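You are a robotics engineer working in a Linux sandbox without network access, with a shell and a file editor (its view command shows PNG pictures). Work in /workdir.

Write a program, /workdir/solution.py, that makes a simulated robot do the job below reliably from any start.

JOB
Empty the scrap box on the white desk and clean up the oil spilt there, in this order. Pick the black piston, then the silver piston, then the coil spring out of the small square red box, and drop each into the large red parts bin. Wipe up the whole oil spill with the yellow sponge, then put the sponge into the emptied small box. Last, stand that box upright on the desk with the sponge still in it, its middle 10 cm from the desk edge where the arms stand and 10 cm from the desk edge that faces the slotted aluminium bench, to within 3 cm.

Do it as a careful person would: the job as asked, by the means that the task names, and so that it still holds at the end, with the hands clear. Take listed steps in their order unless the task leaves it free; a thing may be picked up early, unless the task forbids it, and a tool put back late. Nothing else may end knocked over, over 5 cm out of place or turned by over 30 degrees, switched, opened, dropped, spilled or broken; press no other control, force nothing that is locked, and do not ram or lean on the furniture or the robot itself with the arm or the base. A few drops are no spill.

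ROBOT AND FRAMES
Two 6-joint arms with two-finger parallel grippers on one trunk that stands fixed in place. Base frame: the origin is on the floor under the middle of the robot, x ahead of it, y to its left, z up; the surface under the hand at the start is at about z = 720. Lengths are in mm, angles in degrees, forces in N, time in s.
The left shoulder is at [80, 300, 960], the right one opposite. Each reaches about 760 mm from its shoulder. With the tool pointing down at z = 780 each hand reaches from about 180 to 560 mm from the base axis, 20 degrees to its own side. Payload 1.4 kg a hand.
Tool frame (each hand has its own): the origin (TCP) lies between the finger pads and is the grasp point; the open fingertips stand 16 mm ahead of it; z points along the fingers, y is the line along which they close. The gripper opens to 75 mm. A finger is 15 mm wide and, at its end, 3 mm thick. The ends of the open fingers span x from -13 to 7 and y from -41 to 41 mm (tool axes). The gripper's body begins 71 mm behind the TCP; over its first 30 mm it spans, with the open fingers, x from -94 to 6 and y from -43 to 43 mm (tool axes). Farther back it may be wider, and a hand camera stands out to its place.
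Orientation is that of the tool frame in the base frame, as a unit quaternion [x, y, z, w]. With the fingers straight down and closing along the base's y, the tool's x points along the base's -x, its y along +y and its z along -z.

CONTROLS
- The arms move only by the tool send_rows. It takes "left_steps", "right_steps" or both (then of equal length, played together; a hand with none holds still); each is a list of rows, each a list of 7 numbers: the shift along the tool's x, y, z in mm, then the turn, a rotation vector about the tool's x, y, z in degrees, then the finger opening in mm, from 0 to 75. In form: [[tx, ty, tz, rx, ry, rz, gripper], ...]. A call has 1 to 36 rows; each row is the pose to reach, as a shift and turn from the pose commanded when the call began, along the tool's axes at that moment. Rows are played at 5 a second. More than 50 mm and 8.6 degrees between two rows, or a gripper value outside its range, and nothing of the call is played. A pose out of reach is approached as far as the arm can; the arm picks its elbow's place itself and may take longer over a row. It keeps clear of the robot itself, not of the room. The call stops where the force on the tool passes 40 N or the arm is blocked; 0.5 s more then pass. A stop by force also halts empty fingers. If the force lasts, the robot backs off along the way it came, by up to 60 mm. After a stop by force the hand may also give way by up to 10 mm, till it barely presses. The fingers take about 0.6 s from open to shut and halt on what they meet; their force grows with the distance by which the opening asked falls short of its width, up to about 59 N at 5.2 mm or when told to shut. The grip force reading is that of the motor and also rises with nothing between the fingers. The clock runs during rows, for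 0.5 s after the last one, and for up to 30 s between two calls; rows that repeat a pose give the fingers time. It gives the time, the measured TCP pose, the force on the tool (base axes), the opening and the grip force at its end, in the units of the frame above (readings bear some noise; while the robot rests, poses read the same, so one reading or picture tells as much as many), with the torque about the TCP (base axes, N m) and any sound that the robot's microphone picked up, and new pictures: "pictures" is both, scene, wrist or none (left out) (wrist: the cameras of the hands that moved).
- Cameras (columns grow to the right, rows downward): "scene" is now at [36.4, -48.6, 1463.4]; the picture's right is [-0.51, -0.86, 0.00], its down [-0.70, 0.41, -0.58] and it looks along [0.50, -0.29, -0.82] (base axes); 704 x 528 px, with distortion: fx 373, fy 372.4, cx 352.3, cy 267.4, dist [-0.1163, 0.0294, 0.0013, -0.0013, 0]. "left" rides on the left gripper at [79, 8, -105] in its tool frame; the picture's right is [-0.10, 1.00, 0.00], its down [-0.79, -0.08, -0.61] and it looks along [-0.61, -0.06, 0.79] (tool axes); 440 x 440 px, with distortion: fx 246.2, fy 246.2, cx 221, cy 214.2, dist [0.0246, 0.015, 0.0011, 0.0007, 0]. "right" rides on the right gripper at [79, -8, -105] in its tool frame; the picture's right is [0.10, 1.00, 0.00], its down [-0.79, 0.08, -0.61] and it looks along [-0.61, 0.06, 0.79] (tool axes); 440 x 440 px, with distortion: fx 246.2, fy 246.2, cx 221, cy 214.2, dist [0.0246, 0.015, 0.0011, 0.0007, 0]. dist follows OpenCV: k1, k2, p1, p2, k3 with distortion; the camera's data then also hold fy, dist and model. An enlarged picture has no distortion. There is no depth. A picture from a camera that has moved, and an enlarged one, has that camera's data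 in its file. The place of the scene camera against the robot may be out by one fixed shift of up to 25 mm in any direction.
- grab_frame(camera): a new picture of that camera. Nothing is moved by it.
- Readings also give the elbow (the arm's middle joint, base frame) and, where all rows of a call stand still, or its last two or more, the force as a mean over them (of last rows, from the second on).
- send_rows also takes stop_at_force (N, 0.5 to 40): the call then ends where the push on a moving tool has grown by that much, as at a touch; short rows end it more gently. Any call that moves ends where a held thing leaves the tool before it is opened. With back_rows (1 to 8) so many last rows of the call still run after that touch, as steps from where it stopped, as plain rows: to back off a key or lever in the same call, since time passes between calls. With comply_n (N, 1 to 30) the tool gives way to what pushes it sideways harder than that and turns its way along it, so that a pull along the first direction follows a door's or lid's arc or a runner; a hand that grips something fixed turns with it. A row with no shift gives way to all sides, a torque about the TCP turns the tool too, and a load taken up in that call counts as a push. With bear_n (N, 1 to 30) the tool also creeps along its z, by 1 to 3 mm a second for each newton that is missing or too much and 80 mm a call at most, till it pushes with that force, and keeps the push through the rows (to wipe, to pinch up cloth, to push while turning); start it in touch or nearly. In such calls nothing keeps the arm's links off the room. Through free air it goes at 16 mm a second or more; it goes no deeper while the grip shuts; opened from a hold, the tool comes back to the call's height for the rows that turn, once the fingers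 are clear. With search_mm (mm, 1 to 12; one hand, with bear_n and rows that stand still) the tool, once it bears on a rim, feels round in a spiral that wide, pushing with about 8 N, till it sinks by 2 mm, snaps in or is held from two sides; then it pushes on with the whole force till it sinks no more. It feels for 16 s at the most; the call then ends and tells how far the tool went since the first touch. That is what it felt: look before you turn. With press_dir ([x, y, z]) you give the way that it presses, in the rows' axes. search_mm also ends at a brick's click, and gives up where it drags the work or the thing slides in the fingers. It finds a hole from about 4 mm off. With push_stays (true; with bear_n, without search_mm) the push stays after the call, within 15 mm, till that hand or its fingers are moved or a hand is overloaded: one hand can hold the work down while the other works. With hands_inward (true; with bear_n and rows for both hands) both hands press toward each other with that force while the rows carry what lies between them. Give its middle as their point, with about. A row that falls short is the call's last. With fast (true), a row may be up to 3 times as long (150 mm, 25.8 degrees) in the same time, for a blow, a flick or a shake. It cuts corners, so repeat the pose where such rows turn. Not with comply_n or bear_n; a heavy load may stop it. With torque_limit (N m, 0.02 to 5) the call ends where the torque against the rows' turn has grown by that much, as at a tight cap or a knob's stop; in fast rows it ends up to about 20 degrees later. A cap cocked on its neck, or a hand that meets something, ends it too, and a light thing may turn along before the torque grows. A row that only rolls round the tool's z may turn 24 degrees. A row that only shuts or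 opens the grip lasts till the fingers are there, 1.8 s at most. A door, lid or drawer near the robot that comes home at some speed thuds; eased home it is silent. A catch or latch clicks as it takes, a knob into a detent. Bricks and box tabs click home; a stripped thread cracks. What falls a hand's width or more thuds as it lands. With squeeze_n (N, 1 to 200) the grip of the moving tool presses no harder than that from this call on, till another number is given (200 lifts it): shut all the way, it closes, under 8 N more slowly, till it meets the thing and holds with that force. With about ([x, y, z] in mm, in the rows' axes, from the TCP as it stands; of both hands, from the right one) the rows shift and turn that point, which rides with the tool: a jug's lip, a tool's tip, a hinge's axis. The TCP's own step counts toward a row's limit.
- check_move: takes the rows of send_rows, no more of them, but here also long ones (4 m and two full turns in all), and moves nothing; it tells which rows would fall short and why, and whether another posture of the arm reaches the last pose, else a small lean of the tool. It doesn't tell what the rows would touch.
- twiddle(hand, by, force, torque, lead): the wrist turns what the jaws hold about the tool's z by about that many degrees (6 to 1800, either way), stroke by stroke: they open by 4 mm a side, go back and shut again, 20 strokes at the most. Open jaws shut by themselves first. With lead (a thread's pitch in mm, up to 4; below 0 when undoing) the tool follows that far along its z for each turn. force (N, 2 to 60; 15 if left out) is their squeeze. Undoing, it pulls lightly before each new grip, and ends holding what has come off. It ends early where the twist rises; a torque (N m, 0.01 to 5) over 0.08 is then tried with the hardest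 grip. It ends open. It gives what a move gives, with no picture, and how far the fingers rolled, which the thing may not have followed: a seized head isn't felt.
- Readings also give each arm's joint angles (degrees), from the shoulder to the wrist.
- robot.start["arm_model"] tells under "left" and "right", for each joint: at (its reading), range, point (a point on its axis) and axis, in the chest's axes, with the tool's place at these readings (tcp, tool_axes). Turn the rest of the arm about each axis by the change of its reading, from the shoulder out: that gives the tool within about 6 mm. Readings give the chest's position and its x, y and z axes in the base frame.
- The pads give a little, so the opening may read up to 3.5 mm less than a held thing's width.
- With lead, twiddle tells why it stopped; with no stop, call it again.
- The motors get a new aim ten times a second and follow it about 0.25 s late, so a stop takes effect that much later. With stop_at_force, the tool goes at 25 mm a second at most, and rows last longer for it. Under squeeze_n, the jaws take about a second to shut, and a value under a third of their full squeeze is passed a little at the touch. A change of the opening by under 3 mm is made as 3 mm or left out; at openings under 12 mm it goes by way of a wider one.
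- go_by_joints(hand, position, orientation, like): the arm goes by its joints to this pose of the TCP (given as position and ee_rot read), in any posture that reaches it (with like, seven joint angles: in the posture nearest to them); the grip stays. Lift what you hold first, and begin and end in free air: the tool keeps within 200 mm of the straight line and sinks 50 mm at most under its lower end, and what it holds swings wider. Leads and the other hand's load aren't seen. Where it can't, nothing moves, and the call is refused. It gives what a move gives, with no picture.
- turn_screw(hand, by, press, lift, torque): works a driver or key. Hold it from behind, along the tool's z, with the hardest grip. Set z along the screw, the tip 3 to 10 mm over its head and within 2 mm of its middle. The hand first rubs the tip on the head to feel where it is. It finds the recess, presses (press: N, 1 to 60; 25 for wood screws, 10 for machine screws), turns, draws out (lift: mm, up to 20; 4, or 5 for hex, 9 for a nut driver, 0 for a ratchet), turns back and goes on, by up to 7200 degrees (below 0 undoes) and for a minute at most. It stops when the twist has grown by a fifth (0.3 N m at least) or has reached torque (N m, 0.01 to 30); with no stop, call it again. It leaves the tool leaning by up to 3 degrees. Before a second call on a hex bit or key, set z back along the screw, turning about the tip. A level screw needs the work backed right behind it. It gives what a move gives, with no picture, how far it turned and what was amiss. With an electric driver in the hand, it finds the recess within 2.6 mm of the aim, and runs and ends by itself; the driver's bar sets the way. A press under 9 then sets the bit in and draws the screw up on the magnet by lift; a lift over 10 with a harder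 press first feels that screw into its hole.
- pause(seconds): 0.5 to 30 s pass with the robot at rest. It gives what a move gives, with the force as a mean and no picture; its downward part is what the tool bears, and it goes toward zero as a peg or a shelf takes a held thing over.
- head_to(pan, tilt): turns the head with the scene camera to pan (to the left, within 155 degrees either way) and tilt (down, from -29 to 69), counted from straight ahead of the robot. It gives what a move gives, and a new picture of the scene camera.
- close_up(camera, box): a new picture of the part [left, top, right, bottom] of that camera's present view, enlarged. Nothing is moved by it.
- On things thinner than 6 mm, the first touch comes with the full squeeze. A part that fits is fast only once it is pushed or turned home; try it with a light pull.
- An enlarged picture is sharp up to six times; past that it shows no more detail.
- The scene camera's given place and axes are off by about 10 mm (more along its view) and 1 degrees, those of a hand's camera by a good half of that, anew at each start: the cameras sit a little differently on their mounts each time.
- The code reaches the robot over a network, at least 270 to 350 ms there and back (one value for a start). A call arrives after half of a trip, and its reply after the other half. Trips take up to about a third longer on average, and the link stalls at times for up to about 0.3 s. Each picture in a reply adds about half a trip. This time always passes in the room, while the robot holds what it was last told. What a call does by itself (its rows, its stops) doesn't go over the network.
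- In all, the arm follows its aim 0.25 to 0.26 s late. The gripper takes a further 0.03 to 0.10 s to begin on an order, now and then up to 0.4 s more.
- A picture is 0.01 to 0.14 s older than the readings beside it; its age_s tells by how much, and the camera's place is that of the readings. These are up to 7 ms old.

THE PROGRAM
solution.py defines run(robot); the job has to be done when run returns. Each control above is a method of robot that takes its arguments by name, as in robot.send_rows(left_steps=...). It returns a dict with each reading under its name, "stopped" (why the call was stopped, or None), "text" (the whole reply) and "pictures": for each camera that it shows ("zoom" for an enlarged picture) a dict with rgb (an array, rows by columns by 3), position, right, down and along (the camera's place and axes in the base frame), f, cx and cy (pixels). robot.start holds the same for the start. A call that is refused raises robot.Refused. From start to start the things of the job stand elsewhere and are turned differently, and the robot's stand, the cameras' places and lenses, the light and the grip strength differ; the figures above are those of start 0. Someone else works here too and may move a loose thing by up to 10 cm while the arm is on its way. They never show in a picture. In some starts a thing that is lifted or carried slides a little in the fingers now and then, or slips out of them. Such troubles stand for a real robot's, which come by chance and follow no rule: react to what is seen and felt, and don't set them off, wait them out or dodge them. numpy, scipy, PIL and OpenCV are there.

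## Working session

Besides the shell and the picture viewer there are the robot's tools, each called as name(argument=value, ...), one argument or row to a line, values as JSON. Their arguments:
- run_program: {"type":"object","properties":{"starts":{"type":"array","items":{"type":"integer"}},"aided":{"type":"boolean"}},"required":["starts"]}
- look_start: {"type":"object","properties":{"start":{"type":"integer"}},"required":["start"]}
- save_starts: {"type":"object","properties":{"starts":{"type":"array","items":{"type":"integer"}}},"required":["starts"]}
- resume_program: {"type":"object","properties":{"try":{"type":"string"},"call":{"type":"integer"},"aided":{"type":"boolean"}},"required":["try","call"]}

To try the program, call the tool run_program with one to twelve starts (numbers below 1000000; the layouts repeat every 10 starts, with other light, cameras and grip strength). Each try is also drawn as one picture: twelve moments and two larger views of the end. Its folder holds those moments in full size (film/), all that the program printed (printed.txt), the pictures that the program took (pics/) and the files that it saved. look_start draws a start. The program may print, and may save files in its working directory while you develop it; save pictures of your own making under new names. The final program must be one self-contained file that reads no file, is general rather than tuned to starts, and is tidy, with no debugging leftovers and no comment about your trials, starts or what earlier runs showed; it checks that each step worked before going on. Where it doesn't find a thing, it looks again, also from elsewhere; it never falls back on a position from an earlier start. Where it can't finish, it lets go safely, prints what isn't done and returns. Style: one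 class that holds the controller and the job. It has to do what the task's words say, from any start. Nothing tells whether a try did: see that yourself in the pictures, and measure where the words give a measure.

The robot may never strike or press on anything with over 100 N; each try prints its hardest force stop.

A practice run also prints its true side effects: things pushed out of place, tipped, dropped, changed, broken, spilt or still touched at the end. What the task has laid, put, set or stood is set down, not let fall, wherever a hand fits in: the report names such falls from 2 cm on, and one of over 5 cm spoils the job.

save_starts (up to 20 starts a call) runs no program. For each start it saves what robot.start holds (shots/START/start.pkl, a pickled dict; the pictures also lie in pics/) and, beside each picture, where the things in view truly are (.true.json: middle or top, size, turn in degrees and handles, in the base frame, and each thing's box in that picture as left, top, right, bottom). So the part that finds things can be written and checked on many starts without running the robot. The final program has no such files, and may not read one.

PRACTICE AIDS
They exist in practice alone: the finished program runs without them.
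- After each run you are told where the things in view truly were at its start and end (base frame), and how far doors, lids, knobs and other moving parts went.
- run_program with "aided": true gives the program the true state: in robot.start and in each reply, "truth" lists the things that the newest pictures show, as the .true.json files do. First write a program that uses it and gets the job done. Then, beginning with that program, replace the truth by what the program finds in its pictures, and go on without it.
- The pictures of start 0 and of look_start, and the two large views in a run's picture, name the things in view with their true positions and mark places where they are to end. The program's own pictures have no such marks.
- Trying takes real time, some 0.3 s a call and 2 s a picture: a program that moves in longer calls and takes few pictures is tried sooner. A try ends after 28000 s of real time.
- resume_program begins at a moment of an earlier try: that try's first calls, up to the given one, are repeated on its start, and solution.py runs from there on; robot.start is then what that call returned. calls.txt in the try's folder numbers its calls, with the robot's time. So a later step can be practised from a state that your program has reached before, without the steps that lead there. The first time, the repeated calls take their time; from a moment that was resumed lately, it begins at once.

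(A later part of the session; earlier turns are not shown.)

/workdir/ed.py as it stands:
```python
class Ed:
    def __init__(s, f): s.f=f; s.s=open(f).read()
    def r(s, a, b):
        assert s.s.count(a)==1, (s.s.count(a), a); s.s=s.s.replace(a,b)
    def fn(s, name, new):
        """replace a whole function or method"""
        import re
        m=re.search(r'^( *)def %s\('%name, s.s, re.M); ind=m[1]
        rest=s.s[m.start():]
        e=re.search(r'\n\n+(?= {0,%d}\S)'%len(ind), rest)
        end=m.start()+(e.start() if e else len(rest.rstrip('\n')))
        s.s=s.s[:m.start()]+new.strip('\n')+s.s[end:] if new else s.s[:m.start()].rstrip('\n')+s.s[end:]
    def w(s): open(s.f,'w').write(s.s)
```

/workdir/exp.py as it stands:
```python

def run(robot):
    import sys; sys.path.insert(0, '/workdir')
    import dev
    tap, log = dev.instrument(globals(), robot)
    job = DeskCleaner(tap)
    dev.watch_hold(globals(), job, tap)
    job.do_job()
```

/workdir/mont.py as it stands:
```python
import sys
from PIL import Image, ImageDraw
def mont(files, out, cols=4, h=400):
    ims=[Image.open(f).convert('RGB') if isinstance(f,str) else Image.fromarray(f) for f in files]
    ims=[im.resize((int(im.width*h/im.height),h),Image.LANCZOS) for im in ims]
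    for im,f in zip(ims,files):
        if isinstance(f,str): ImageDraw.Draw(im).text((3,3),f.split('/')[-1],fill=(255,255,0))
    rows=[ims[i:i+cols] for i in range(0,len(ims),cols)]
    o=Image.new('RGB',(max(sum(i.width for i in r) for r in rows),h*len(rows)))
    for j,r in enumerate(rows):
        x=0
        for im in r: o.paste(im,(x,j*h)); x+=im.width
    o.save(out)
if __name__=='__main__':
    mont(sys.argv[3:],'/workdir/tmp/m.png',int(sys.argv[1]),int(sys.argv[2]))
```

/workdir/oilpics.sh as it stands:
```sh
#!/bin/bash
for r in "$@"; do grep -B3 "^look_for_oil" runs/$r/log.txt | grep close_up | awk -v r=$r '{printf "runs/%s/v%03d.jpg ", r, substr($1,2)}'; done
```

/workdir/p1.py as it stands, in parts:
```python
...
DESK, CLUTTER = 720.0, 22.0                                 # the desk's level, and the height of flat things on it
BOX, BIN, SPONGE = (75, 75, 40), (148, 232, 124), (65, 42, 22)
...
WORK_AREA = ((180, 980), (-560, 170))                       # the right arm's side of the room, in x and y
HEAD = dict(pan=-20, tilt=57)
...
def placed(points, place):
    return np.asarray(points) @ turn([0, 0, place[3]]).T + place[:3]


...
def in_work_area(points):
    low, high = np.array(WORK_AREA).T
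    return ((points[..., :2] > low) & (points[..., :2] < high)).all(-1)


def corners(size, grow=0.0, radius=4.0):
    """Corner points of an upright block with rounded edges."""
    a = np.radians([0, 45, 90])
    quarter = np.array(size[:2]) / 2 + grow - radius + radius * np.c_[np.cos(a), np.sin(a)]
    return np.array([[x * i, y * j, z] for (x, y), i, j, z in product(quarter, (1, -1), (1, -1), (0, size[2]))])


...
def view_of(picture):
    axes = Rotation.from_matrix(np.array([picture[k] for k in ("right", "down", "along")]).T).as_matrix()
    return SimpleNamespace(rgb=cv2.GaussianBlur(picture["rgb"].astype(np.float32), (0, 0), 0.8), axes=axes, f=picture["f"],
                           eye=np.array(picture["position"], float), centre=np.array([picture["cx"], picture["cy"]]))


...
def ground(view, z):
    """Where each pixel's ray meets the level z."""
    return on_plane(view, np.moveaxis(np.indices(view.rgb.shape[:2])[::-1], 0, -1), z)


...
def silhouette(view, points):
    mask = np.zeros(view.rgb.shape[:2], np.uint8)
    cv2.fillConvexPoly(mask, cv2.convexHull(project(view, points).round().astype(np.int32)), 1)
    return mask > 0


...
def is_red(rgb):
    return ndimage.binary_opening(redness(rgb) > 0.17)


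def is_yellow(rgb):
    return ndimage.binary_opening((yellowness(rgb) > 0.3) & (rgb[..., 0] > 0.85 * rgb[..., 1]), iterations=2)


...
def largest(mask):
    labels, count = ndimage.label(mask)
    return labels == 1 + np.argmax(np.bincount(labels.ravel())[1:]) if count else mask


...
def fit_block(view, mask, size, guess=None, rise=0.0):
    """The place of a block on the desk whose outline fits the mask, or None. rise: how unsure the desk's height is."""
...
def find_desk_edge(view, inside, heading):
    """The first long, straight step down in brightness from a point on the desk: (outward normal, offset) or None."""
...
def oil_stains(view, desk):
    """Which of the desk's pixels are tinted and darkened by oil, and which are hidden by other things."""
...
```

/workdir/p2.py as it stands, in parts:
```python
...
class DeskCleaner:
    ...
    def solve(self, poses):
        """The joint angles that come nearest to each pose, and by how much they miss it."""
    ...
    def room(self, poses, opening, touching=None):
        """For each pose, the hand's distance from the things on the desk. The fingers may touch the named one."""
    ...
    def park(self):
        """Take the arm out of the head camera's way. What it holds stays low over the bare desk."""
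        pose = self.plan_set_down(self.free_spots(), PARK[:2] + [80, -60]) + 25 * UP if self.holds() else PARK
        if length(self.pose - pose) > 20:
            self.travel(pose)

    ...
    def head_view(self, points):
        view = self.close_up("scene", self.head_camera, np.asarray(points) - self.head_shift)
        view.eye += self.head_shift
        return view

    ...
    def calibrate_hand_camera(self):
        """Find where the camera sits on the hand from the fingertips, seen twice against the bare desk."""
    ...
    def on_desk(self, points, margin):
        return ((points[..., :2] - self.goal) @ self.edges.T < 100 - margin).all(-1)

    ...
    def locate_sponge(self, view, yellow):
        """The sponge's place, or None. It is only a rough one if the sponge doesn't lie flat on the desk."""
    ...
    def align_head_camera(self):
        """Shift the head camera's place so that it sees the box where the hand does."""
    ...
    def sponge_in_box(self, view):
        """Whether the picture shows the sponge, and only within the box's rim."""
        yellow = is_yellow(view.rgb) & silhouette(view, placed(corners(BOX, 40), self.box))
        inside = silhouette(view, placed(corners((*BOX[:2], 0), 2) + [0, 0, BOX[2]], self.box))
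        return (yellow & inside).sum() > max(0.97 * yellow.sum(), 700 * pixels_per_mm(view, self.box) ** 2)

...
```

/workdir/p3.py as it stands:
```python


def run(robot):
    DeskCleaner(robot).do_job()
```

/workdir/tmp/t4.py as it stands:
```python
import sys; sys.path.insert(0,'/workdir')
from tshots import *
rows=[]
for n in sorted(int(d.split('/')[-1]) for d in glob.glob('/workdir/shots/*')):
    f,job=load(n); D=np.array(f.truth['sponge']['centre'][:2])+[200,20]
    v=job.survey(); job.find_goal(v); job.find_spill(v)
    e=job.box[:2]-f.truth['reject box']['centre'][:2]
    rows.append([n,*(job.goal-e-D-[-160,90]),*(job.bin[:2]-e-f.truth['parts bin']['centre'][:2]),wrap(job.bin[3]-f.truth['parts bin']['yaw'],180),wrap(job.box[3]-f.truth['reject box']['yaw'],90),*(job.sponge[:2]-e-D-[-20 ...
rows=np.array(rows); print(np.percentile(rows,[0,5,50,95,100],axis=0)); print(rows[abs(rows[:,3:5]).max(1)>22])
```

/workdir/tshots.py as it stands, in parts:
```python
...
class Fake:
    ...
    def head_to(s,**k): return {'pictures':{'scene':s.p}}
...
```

```bash
cd /workdir && cat > tmp/e.py <<'EOF'
import sys; sys.path.insert(0,'/workdir')
from ed import Ed
e=Ed('p1.py')
e.r('''def points_of(view''','''def shows_work_area(view):
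    return in_work_area(ground(view, DESK + BIN[2] / 2))


def points_of(view''')
e.w()
e=Ed('p2.py')
e.fn('overview','''
    def overview(self):
        return self.head_view([[x, y, DESK] + self.head_shift for x, y in product(*WORK_AREA)])

    def overviews(self, *at_hand):
        """Head pictures of the work area to search in turn: those at hand, then new ones, at last from other angles."""
        yield from at_hand
        for pan, tilt in ((0, 0), (0, 0), (8, 4), (-8, -4)):
            self.park()
            if self.head_camera is None or pan:
                self.head_camera = view_of(self.robot.head_to(pan=HEAD[0] + pan, tilt=HEAD[1] + tilt)["pictures"]["scene"])
            yield self.overview()
''')
e.fn('survey','''
    def survey(self):
        """With the arm out of the way, find the bin, the box and the sponge."""
        for view in self.overviews():
            area = shows_work_area(view)
            red = is_red(view.rgb) & area
            found_bin = fit_block(view, largest(red), BIN)
            if found_bin is None:
                continue
            box = fit_block(view, largest(red & ~silhouette(view, placed(corners(BIN, 6), found_bin))), BOX)
            if box is None:
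                continue
            self.bin, self.box, self.last_overview = found_bin, box, view
            loose = self.held != "sponge" and not self.sponge_in_box(view)
            self.sponge = self.locate_sponge(view, largest(is_yellow(view.rgb) & area)) if loose else None
            return view
        raise RuntimeError("the parts bin and the small box are not both in sight")
''')
e.fn('find_goal','''
    def find_goal(self):
        """Find the point 10 cm from the desk's near edge and from its left edge, which faces the aluminium bench."""
        for view in self.overviews(self.survey()):
            for inside in (self.box, self.sponge, self.bin - [170, 0, 0, 0]):
                near = inside is not None and find_desk_edge(view, inside, 180)
                left = near and find_desk_edge(view, inside[:2] + near[0] * (near[1] - near[0] @ inside[:2] - 110), 90)
                if left and abs(near[0] @ left[0]) < 0.06:
                    self.edges = np.array([near[0], left[0]])
                    self.goal = np.linalg.solve(self.edges, [near[1] - 100, left[1] - 100])
                    return
        raise RuntimeError("the desk's edges are not in sight")
''')
e.r('''        view, area = self.overview()
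        known =''','''        view = self.overview()
        known =''')
e.r('largest(is_red(view.rgb) & area & ~known)','largest(is_red(view.rgb) & shows_work_area(view) & ~known)')
e.fn('find_spill','''
    def find_spill(self):
        for view in self.overviews(self.first_overview):
            level = ground(view, DESK)
            stains, _ = oil_stains(view, self.on_desk(level, 8) & in_work_area(level))
            self.spill = self.oil = points_of(view, largest(stains), DESK)
            if len(self.spill) > 20:
                return
        raise RuntimeError("the oil is not in sight")
''')
e.fn('prepare','''
    def prepare(self):
        self.find_goal()
        self.calibrate_hand_camera()
        self.first_overview = self.last_overview
        self.align_head_camera()
        self.first_overview.eye += self.head_shift
        self.find_goal()
        self.find_spill()
''')
e.w()
e=Ed('p1.py')
e.r('HEAD = dict(pan=-20, tilt=57)','HEAD = (-20, 57)                                            # pan and tilt that show this area')
e.w()
EOF
python3 tmp/e.py; sed -i 's/v=job.survey(); job.find_goal(v); job.find_spill(v)/job.find_goal(); v=job.first_overview=job.last_overview; job.find_spill()/' tshots.py tmp/t4.py; python3 tmp/t4.py; cat p1.py p2.py exp.py > solution.py
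```

```text
[[   0.     -8.08  -15.31   -7.68  -10.75   -2.71   -8.28   -5.86   -3.16 -124.37   31.99  327.      1.      0.98    0.87]
 [   3.95   -5.12  -11.36   -4.84   -6.79   -2.21   -5.21   -4.17   -2.38 -122.39   34.61  347.95    1.05    0.99    0.89]
 [  49.5     0.21   -3.09    5.72   -0.88   -0.19   -0.6    -1.24    1.63 -118.4    38.36  364.      1.11    1.      0.92]
 [  85.05    5.85    2.12   14.43    5.33    1.34    2.61    2.77    3.61 -113.73   41.64  387.      1.15    1.      0.95]
 [  89.     10.24    5.16   20.71    7.22    1.82    7.27    6.87    5.81 -111.72   44.28  389.      1.18    1.02    0.99]]
[]
```

run_program(
  starts=[20,41,43,55,88,36],
  aided=true,
)

```text
start 20: the program ran to its end; ended at 356 s after 142 calls; force stops 0; side effects: none; picture: runs/017_start20/film.png
truly, at the start (base frame, mm): large piston middle [439.0, -233.0, 735.0], turned 163.0 degrees; parts bin middle [630.0, -118.0, 784.0], turned 93.0 degrees; small piston middle [398.0, -255.0, 735.0], turned 163.0 degrees; coil spring middle [429.0, -265.0, 732.0], turned 163.0 degrees; sponge middle [320.0, -170.0, 731.0]; reject box middle [419.0, -244.0, 740.0], turned 163.0 degrees; white desk top [520.0, -150.0, 720.0], turned -180.0 degrees; cap pusher middle [655.0, 417.0, 840.0], slid to 0.0 (shut 0.0, open 74.0); space bar middle [551.0, -520.0, 744.0], slid to -0.0 (shut 0.0, open 2.0); network cable middle [535.0, -78.0, 727.0]; hex bolt middle [612.0, -143.0, 729.0], turned 102.0 degrees; escape key middle [654.0, -403.0, 744.0], slid to -0.0 (shut 0.0, open 2.0); hex bolt middle [655.0, -141.0, 729.0], turned -32.0 degrees; laptop middle [569.0, -545.0, 736.0], turned -93.0 degrees; hex bolt middle [652.0, -91.0, 730.0],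 turned 35.0 degrees; hex bolt middle [696.0, -139.0, 729.0], turned -166.0 degrees
truly, at the end (base frame, mm): parts bin middle [630.0, -118.0, 784.0], turned 93.0 degrees; coil spring middle [676.0, -113.0, 733.0], turned -79.0 degrees; sponge middle [363.0, -71.0, 735.0]; reject box middle [361.0, -70.0, 740.0], turned 172.0 degrees; white desk top [520.0, -150.0, 720.0], turned -180.0 degrees; cap pusher middle [655.0, 417.0, 840.0], slid to 0.0 (shut 0.0, open 74.0); wide-bore barrel middle [436.0, 614.0, 816.0], turned 42.0 degrees; space bar middle [551.0, -520.0, 744.0], slid to -0.0 (shut 0.0, open 2.0); sticky note middle [476.0, -659.0, 744.0], turned -89.0 degrees; laptop middle [569.0, -545.0, 736.0], turned -93.0 degrees; barrel tray middle [380.0, 670.0, 805.0], turned -180.0 degrees; large piston middle [788.0, 268.0, 828.0], turned -180.0 degrees; small piston middle [788.0, 242.0, 828.0], turned -180.0 degrees; escape key middle [654.0, -403.0, 744.0], slid to -0.0 (shut 0.0, open 2.0); large piston middle [814.0, 268.0, 828.0], turned -180.0 degrees; enter key middle [585.0, -649.0, 744.0], slid to -0.0 (shut 0.0, open 2.0)
truly, parts that move: cap pusher slides from 0 (shut) to 74 (open) mm: 0 at the start, 0 to 0 on the way, 0 at the end; space bar slides from 0 (shut) to 2 (open) mm: -0 at the start, -0 to -0 on the way, -0 at the end; escape key slides from 0 (shut) to 2 (open) mm: -0 at the start, -0 to -0 on the way, -0 at the end; enter key slides from 0 (shut) to 2 (open) mm: -0 at the start, -0 to -0 on the way, -0 at the end
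The job is done.

start 41: the program ran to its end; ended at 333 s after 135 calls; force stops 0; side effects: none; picture: runs/017_start41/film.png
truly, at the start (base frame, mm): large piston middle [332.0, -252.0, 735.0], turned 78.0 degrees; parts bin middle [645.0, -135.0, 782.0], turned 74.0 degrees; small piston middle [307.0, -213.0, 735.0], turned 77.0 degrees; coil spring middle [300.0, -245.0, 732.0], turned 78.0 degrees; sponge middle [320.0, -120.0, 731.0]; reject box middle [320.0, -233.0, 740.0], turned 78.0 degrees; white desk top [520.0, -100.0, 720.0], turned -180.0 degrees; space bar middle [551.0, -470.0, 744.0], slid to -0.0 (shut 0.0, open 2.0); wide-bore barrel middle [324.0, 664.0, 816.0], turned 116.0 degrees; sticky note middle [476.0, -609.0, 744.0], turned -89.0 degrees; narrow-bore barrel middle [380.0, 664.0, 816.0], turned 79.0 degrees; cap pusher middle [655.0, 467.0, 840.0], slid to 0.0 (shut 0.0, open 74.0); laptop middle [569.0, -495.0, 736.0], turned -93.0 degrees
truly, at the end (base frame, mm): large piston middle [700.0, -159.0, 731.0], turned -10.0 degrees; parts bin middle [645.0, -135.0, 782.0], turned 74.0 degrees; small piston middle [684.0, -135.0, 730.0], turned -171.0 degrees; coil spring middle [644.0, -96.0, 732.0], turned 36.0 degrees; sponge middle [365.0, -15.0, 735.0]; reject box middle [364.0, -16.0, 740.0], turned 72.0 degrees; white desk top [520.0, -100.0, 720.0], turned -180.0 degrees; space bar middle [551.0, -470.0, 744.0], slid to -0.0 (shut 0.0, open 2.0); sticky note middle [476.0, -609.0, 744.0], turned -89.0 degrees; laptop middle [569.0, -495.0, 736.0], turned -93.0 degrees; enter key middle [585.0, -599.0, 744.0], slid to -0.0 (shut 0.0, open 2.0); escape key middle [654.0, -353.0, 744.0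], slid to -0.0 (shut 0.0, open 2.0); wide-bore barrel middle [324.0, 664.0, 816.0], turned 116.0 degrees; narrow-bore barrel middle [380.0, 664.0, 816.0], turned 79.0 degrees; cap pusher middle [655.0, 467.0, 840.0], slid to 0.0 (shut 0.0, open 74.0); wide-bore barrel middle [436.0, 664.0, 816.0], turned 42.0 degrees
truly, parts that move: space bar slides from 0 (shut) to 2 (open) mm: -0 at the start, -0 to -0 on the way, -0 at the end; cap pusher slides from 0 (shut) to 74 (open) mm: 0 at the start, 0 to 0 on the way, 0 at the end; enter key slides from 0 (shut) to 2 (open) mm: -0 at the start, -0 to -0 on the way, -0 at the end; escape key slides from 0 (shut) to 2 (open) mm: -0 at the start, -0 to -0 on the way, -0 at the end; laptop lid turns from 0 (shut) to 130 (open) degrees: 112 at the start, 112 to 112 on the way, 112 at the end
The job is done.

start 43: the program ran to its end; ended at 405 s after 165 calls; force stops 0; side effects: none; picture: runs/017_start43/film.png
truly, at the start (base frame, mm): large piston middle [509.0, -269.0, 735.0], turned -102.0 degrees; parts bin middle [762.0, -130.0, 782.0], turned 14.0 degrees; small piston middle [534.0, -308.0, 735.0], turned -102.0 degrees; coil spring middle [541.0, -276.0, 732.0], turned -102.0 degrees; sponge middle [420.0, -220.0, 731.0]; reject box middle [521.0, -288.0, 740.0], turned -102.0 degrees; white desk top [620.0, -200.0, 720.0], turned -180.0 degrees; network cable middle [636.0, -128.0, 727.0]; cap pusher middle [755.0, 367.0, 840.0], slid to 0.0 (shut 0.0, open 74.0); space bar middle [651.0, -570.0, 744.0], slid to -0.0 (shut 0.0, open 2.0); laptop middle [669.0, -595.0, 736.0], turned -93.0 degrees
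truly, at the end (base frame, mm): parts bin middle [762.0, -130.0, 782.0], turned 14.0 degrees; sponge middle [467.0, -119.0, 735.0]; reject box middle [465.0, -119.0, 740.0], turned -82.0 degrees; white desk top [620.0, -200.0, 720.0], turned -180.0 degrees; wide-bore barrel middle [424.0, 564.0, 816.0], turned 116.0 degrees; narrow-bore barrel middle [480.0, 564.0, 816.0], turned 79.0 degrees; wide-bore barrel middle [536.0, 564.0, 816.0], turned 42.0 degrees; wide-bore barrel middle [424.0, 620.0, 816.0], turned 5.0 degrees; narrow-bore barrel middle [480.0, 620.0, 816.0], turned -32.0 degrees; barrel tray middle [480.0, 620.0, 805.0], turned -180.0 degrees; wide-bore barrel middle [536.0, 620.0, 816.0], turned -69.0 degrees; cap pusher middle [755.0, 367.0, 840.0], slid to 0.0 (shut 0.0, open 74.0); space bar middle [651.0, -570.0, 744.0], slid to -0.0 (shut 0.0, open 2.0)
truly, parts that move: cap pusher slides from 0 (shut) to 74 (open) mm: 0 at the start, 0 to 0 on the way, 0 at the end; space bar slides from 0 (shut) to 2 (open) mm: -0 at the start, -0 to -0 on the way, -0 at the end; escape key slides from 0 (shut) to 2 (open) mm: -0 at the start, -0 to -0 on the way, -0 at the end; enter key slides from 0 (shut) to 2 (open) mm: -0 at the start, -0 to -0 on the way, -0 at the end
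The job is done.

start 55: the program ran to its end; ended at 376 s after 157 calls; force stops 0; side effects: none; picture: runs/017_start55/film.png
truly, at the start (base frame, mm): large piston middle [484.0, -317.0, 735.0], turned 98.0 degrees; parts bin middle [757.0, -109.0, 782.0], turned 166.0 degrees; small piston middle [447.0, -288.0, 735.0], turned 98.0 degrees; sponge middle [420.0, -220.0, 731.0]; reject box middle [466.0, -303.0, 740.0], turned 98.0 degrees; white desk top [620.0, -200.0, 720.0], turned -180.0 degrees; air shut-off valve middle [203.0, 545.0, 911.0], turned to 90.0 degrees (shut 0.0, open 90.0); wide-bore barrel middle [424.0, 564.0, 816.0], turned 116.0 degrees; narrow-bore barrel middle [480.0, 564.0, 816.0], turned 79.0 degrees; wide-bore barrel middle [424.0, 620.0, 816.0], turned 5.0 degrees; wide-bore barrel middle [536.0, 564.0, 816.0], turned 42.0 degrees; narrow-bore barrel middle [480.0, 620.0, 816.0], turned -32.0 degrees; barrel tray middle [480.0, 620.0, 805.0], turned -180.0 degrees
truly, at the end (base frame, mm): parts bin middle [757.0, -109.0, 782.0], turned 166.0 degrees; sponge middle [456.0, -112.0, 735.0]; reject box middle [457.0, -113.0, 740.0], turned 101.0 degrees; white desk top [620.0, -200.0, 720.0], turned -180.0 degrees; wide-bore barrel middle [424.0, 564.0, 816.0], turned 116.0 degrees; narrow-bore barrel middle [480.0, 564.0, 816.0], turned 79.0 degrees; wide-bore barrel middle [424.0, 620.0, 816.0], turned 5.0 degrees; wide-bore barrel middle [536.0, 564.0, 816.0], turned 42.0 degrees; narrow-bore barrel middle [480.0, 620.0, 816.0], turned -32.0 degrees; barrel tray middle [480.0, 620.0, 805.0], turned -180.0 degrees; space bar middle [651.0, -570.0, 744.0], slid to -0.0 (shut 0.0, open 2.0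)
truly, parts that move: air shut-off valve turns from 0 (shut) to 90 (open) degrees: 90 at the start, 90 to 90 on the way, 90 at the end; space bar slides from 0 (shut) to 2 (open) mm: -0 at the start, -0 to -0 on the way, -0 at the end; escape key slides from 0 (shut) to 2 (open) mm: -0 at the start, -0 to -0 on the way, -0 at the end; enter key slides from 0 (shut) to 2 (open) mm: -0 at the start, -0 to -0 on the way, -0 at the end
The job is done.

start 88: the program ran to its end; ended at 386 s after 159 calls; force stops 0; side effects: none; picture: runs/017_start88/film.png
truly, at the start (base frame, mm): large piston middle [445.0, -304.0, 735.0], turned 81.0 degrees; parts bin middle [743.0, -130.0, 782.0], turned 147.0 degrees; small piston middle [418.0, -266.0, 735.0], turned 81.0 degrees; coil spring middle [413.0, -299.0, 732.0], turned 81.0 degrees; sponge middle [420.0, -170.0, 731.0]; reject box middle [432.0, -286.0, 740.0], turned 81.0 degrees; white desk top [620.0, -150.0, 720.0], turned -180.0 degrees; wide-bore barrel middle [536.0, 614.0, 816.0], turned 42.0 degrees; space bar middle [651.0, -520.0, 744.0], slid to -0.0 (shut 0.0, open 2.0); network cable middle [636.0, -78.0, 727.0]; cap pusher middle [755.0, 417.0, 840.0], slid to 0.0 (shut 0.0, open 74.0); barrel tray middle [480.0, 670.0, 805.0], turned -180.0 degrees; escape key middle [754.0, -403.0, 744.0], slid to -0.0 (shut 0.0, open 2.0); laptop middle [669.0, -545.0, 736.0], turned -93.0 degrees; sticky note middle [576.0, -659.0, 744.0], turned -89.0 degrees
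truly, at the end (base frame, mm): large piston middle [764.0, -176.0, 731.0], turned 27.0 degrees; parts bin middle [743.0, -130.0, 782.0], turned 147.0 degrees; small piston middle [740.0, -215.0, 730.0], turned 158.0 degrees; sponge middle [465.0, -72.0, 735.0]; reject box middle [464.0, -72.0, 740.0], turned 73.0 degrees; white desk top [620.0, -150.0, 720.0], turned -180.0 degrees; cap pusher middle [755.0, 417.0, 840.0], slid to 0.0 (shut 0.0, open 74.0); space bar middle [651.0, -520.0, 744.0], slid to -0.0 (shut 0.0, open 2.0); sticky note middle [576.0, -659.0, 744.0], turned -89.0 degrees
truly, parts that move: space bar slides from 0 (shut) to 2 (open) mm: -0 at the start, -0 to -0 on the way, -0 at the end; cap pusher slides from 0 (shut) to 74 (open) mm: 0 at the start, 0 to 0 on the way, 0 at the end; escape key slides from 0 (shut) to 2 (open) mm: -0 at the start, -0 to -0 on the way, -0 at the end; enter key slides from 0 (shut) to 2 (open) mm: -0 at the start, -0 to -0 on the way, -0 at the end; laptop lid turns from 0 (shut) to 130 (open) degrees: 112 at the start, 112 to 112 on the way, 112 at the end
The job is done.

start 36: the program ran to its end; ended at 369 s after 150 calls; force stops 0; side effects: none; picture: runs/017_start36/film.png
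truly, at the start (base frame, mm): large piston middle [488.0, -324.0, 735.0], turned 127.0 degrees; parts bin middle [693.0, -255.0, 782.0], turned 1.0 degrees; coil spring middle [462.0, -344.0, 732.0], turned 126.0 degrees; sponge middle [370.0, -220.0, 731.0]; reject box middle [466.0, -321.0, 740.0], turned 127.0 degrees; white desk top [570.0, -200.0, 720.0], turned -180.0 degrees; wide-bore barrel middle [374.0, 564.0, 816.0], turned 116.0 degrees; narrow-bore barrel middle [430.0, 564.0, 816.0], turned 79.0 degrees; wide-bore barrel middle [486.0, 564.0, 816.0], turned 42.0 degrees; cap pusher middle [705.0, 367.0, 840.0], slid to 0.0 (shut 0.0, open 74.0); narrow-bore barrel middle [430.0, 620.0, 816.0], turned -32.0 degrees; barrel tray middle [430.0, 620.0, 805.0], turned -180.0 degrees; wide-bore barrel middle [486.0, 620.0, 816.0], turned -69.0 degrees; sticky note middle [526.0, -709.0, 744.0], turned -89.0 degrees; wide-bore barrel middle [486.0, 676.0, 816.0], turned -180.0 degrees; space bar middle [601.0, -570.0, 744.0], slid to -0.0 (shut 0.0, open 2.0)
truly, at the end (base frame, mm): parts bin middle [693.0, -255.0, 782.0], turned 1.0 degrees; sponge middle [405.0, -105.0, 735.0]; reject box middle [405.0, -107.0, 740.0], turned 119.0 degrees; white desk top [570.0, -200.0, 720.0], turned -180.0 degrees; wide-bore barrel middle [374.0, 564.0, 816.0], turned 116.0 degrees; narrow-bore barrel middle [430.0, 564.0, 816.0], turned 79.0 degrees; wide-bore barrel middle [486.0, 564.0, 816.0], turned 42.0 degrees; cap pusher middle [705.0, 367.0, 840.0], slid to 0.0 (shut 0.0, open 74.0); barrel tray middle [430.0, 620.0, 805.0], turned -180.0 degrees; space bar middle [601.0, -570.0, 744.0], slid to -0.0 (shut 0.0, open 2.0); sticky note middle [526.0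, -709.0, 744.0], turned -89.0 degrees; laptop middle [619.0, -595.0, 736.0], turned -93.0 degrees
truly, parts that move: cap pusher slides from 0 (shut) to 74 (open) mm: 0 at the start, 0 to 0 on the way, 0 at the end; space bar slides from 0 (shut) to 2 (open) mm: -0 at the start, -0 to -0 on the way, -0 at the end; escape key slides from 0 (shut) to 2 (open) mm: -0 at the start, -0 to -0 on the way, -0 at the end; laptop lid turns from 0 (shut) to 130 (open) degrees: 112 at the start, 112 to 112 on the way, 112 at the end; enter key slides from 0 (shut) to 2 (open) mm: -0 at the start, -0 to -0 on the way, -0 at the end
The job is done.
```

```bash
cd /workdir; python3 summ.py runs/017_*; python3 mont.py 6 200 $(bash oilpics.sh 017_start20 017_start41 017_start43 017_start55 017_start88 017_start36); ls runs/017_start43 | grep -v "^v"
```

```text
017_start20 142 P D - MOVED#41:coil spring[-2. 30.  0.] P D - P D - STOP#92:left S MOVED#97:box[  3. -15.   0.] W sits L B down
017_start36 150 P D - P D - P D - STOP#100:left S W sits L B down
017_start41 135 P D - P D - P D - STOP#88:left S W sits L B down
017_start43 165 P D - P D - P D - STOP#108:left S MOVED#122:box[ -7. -16.   0.] W sits L B down
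017_start55 157 P D - P D - P D - S W sits L B down
017_start88 159 P D - P D - P D - STOP#103:left S W sits L B down
calls.txt
film
film.png
log.txt
pics
printed.txt
solution.py
```

View /workdir/tmp/m.png

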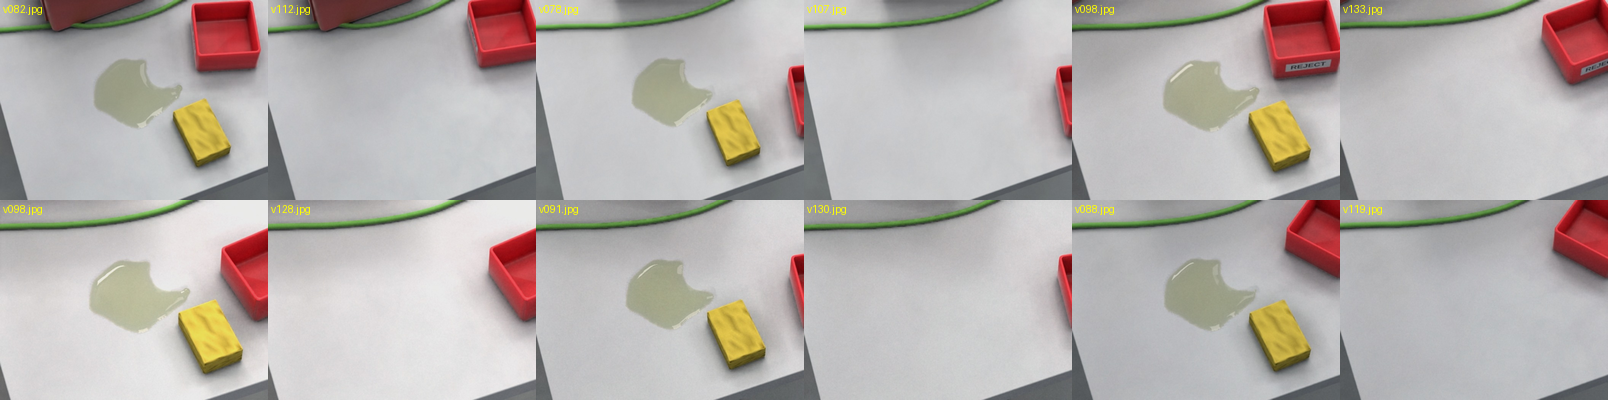

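```bash
cd /workdir && cat > tmp/e.py <<'EOF'
import sys; sys.path.insert(0,'/workdir')
from ed import Ed
e=Ed('p2.py')
e.r('''                room = self.room(poses, self.width)         # the sponge may brush the box, the hand may not
                fine = largest((room > -5) & (self.room(poses, self.width, "box") > 4) & self.on_desk(points, 22)
                               & (self.solve(poses)[1] < 1))
''','''                room = self.room(poses, self.width)
                on_oil = (steps > along[under].min()) & (steps < along[under].max())    # there the sponge may brush the box
                fine = largest((room > np.where(on_oil, -5, 10)) & (self.room(poses, self.width, "box") > 4)
                               & self.on_desk(points, 22) & (self.solve(poses)[1] < 1))
''')
e.w()
EOF
python3 tmp/e.py; cat p1.py p2.py p3.py > solution.py; cp solution.py tmp/sol_v1.py
```

```text
(no output)
```

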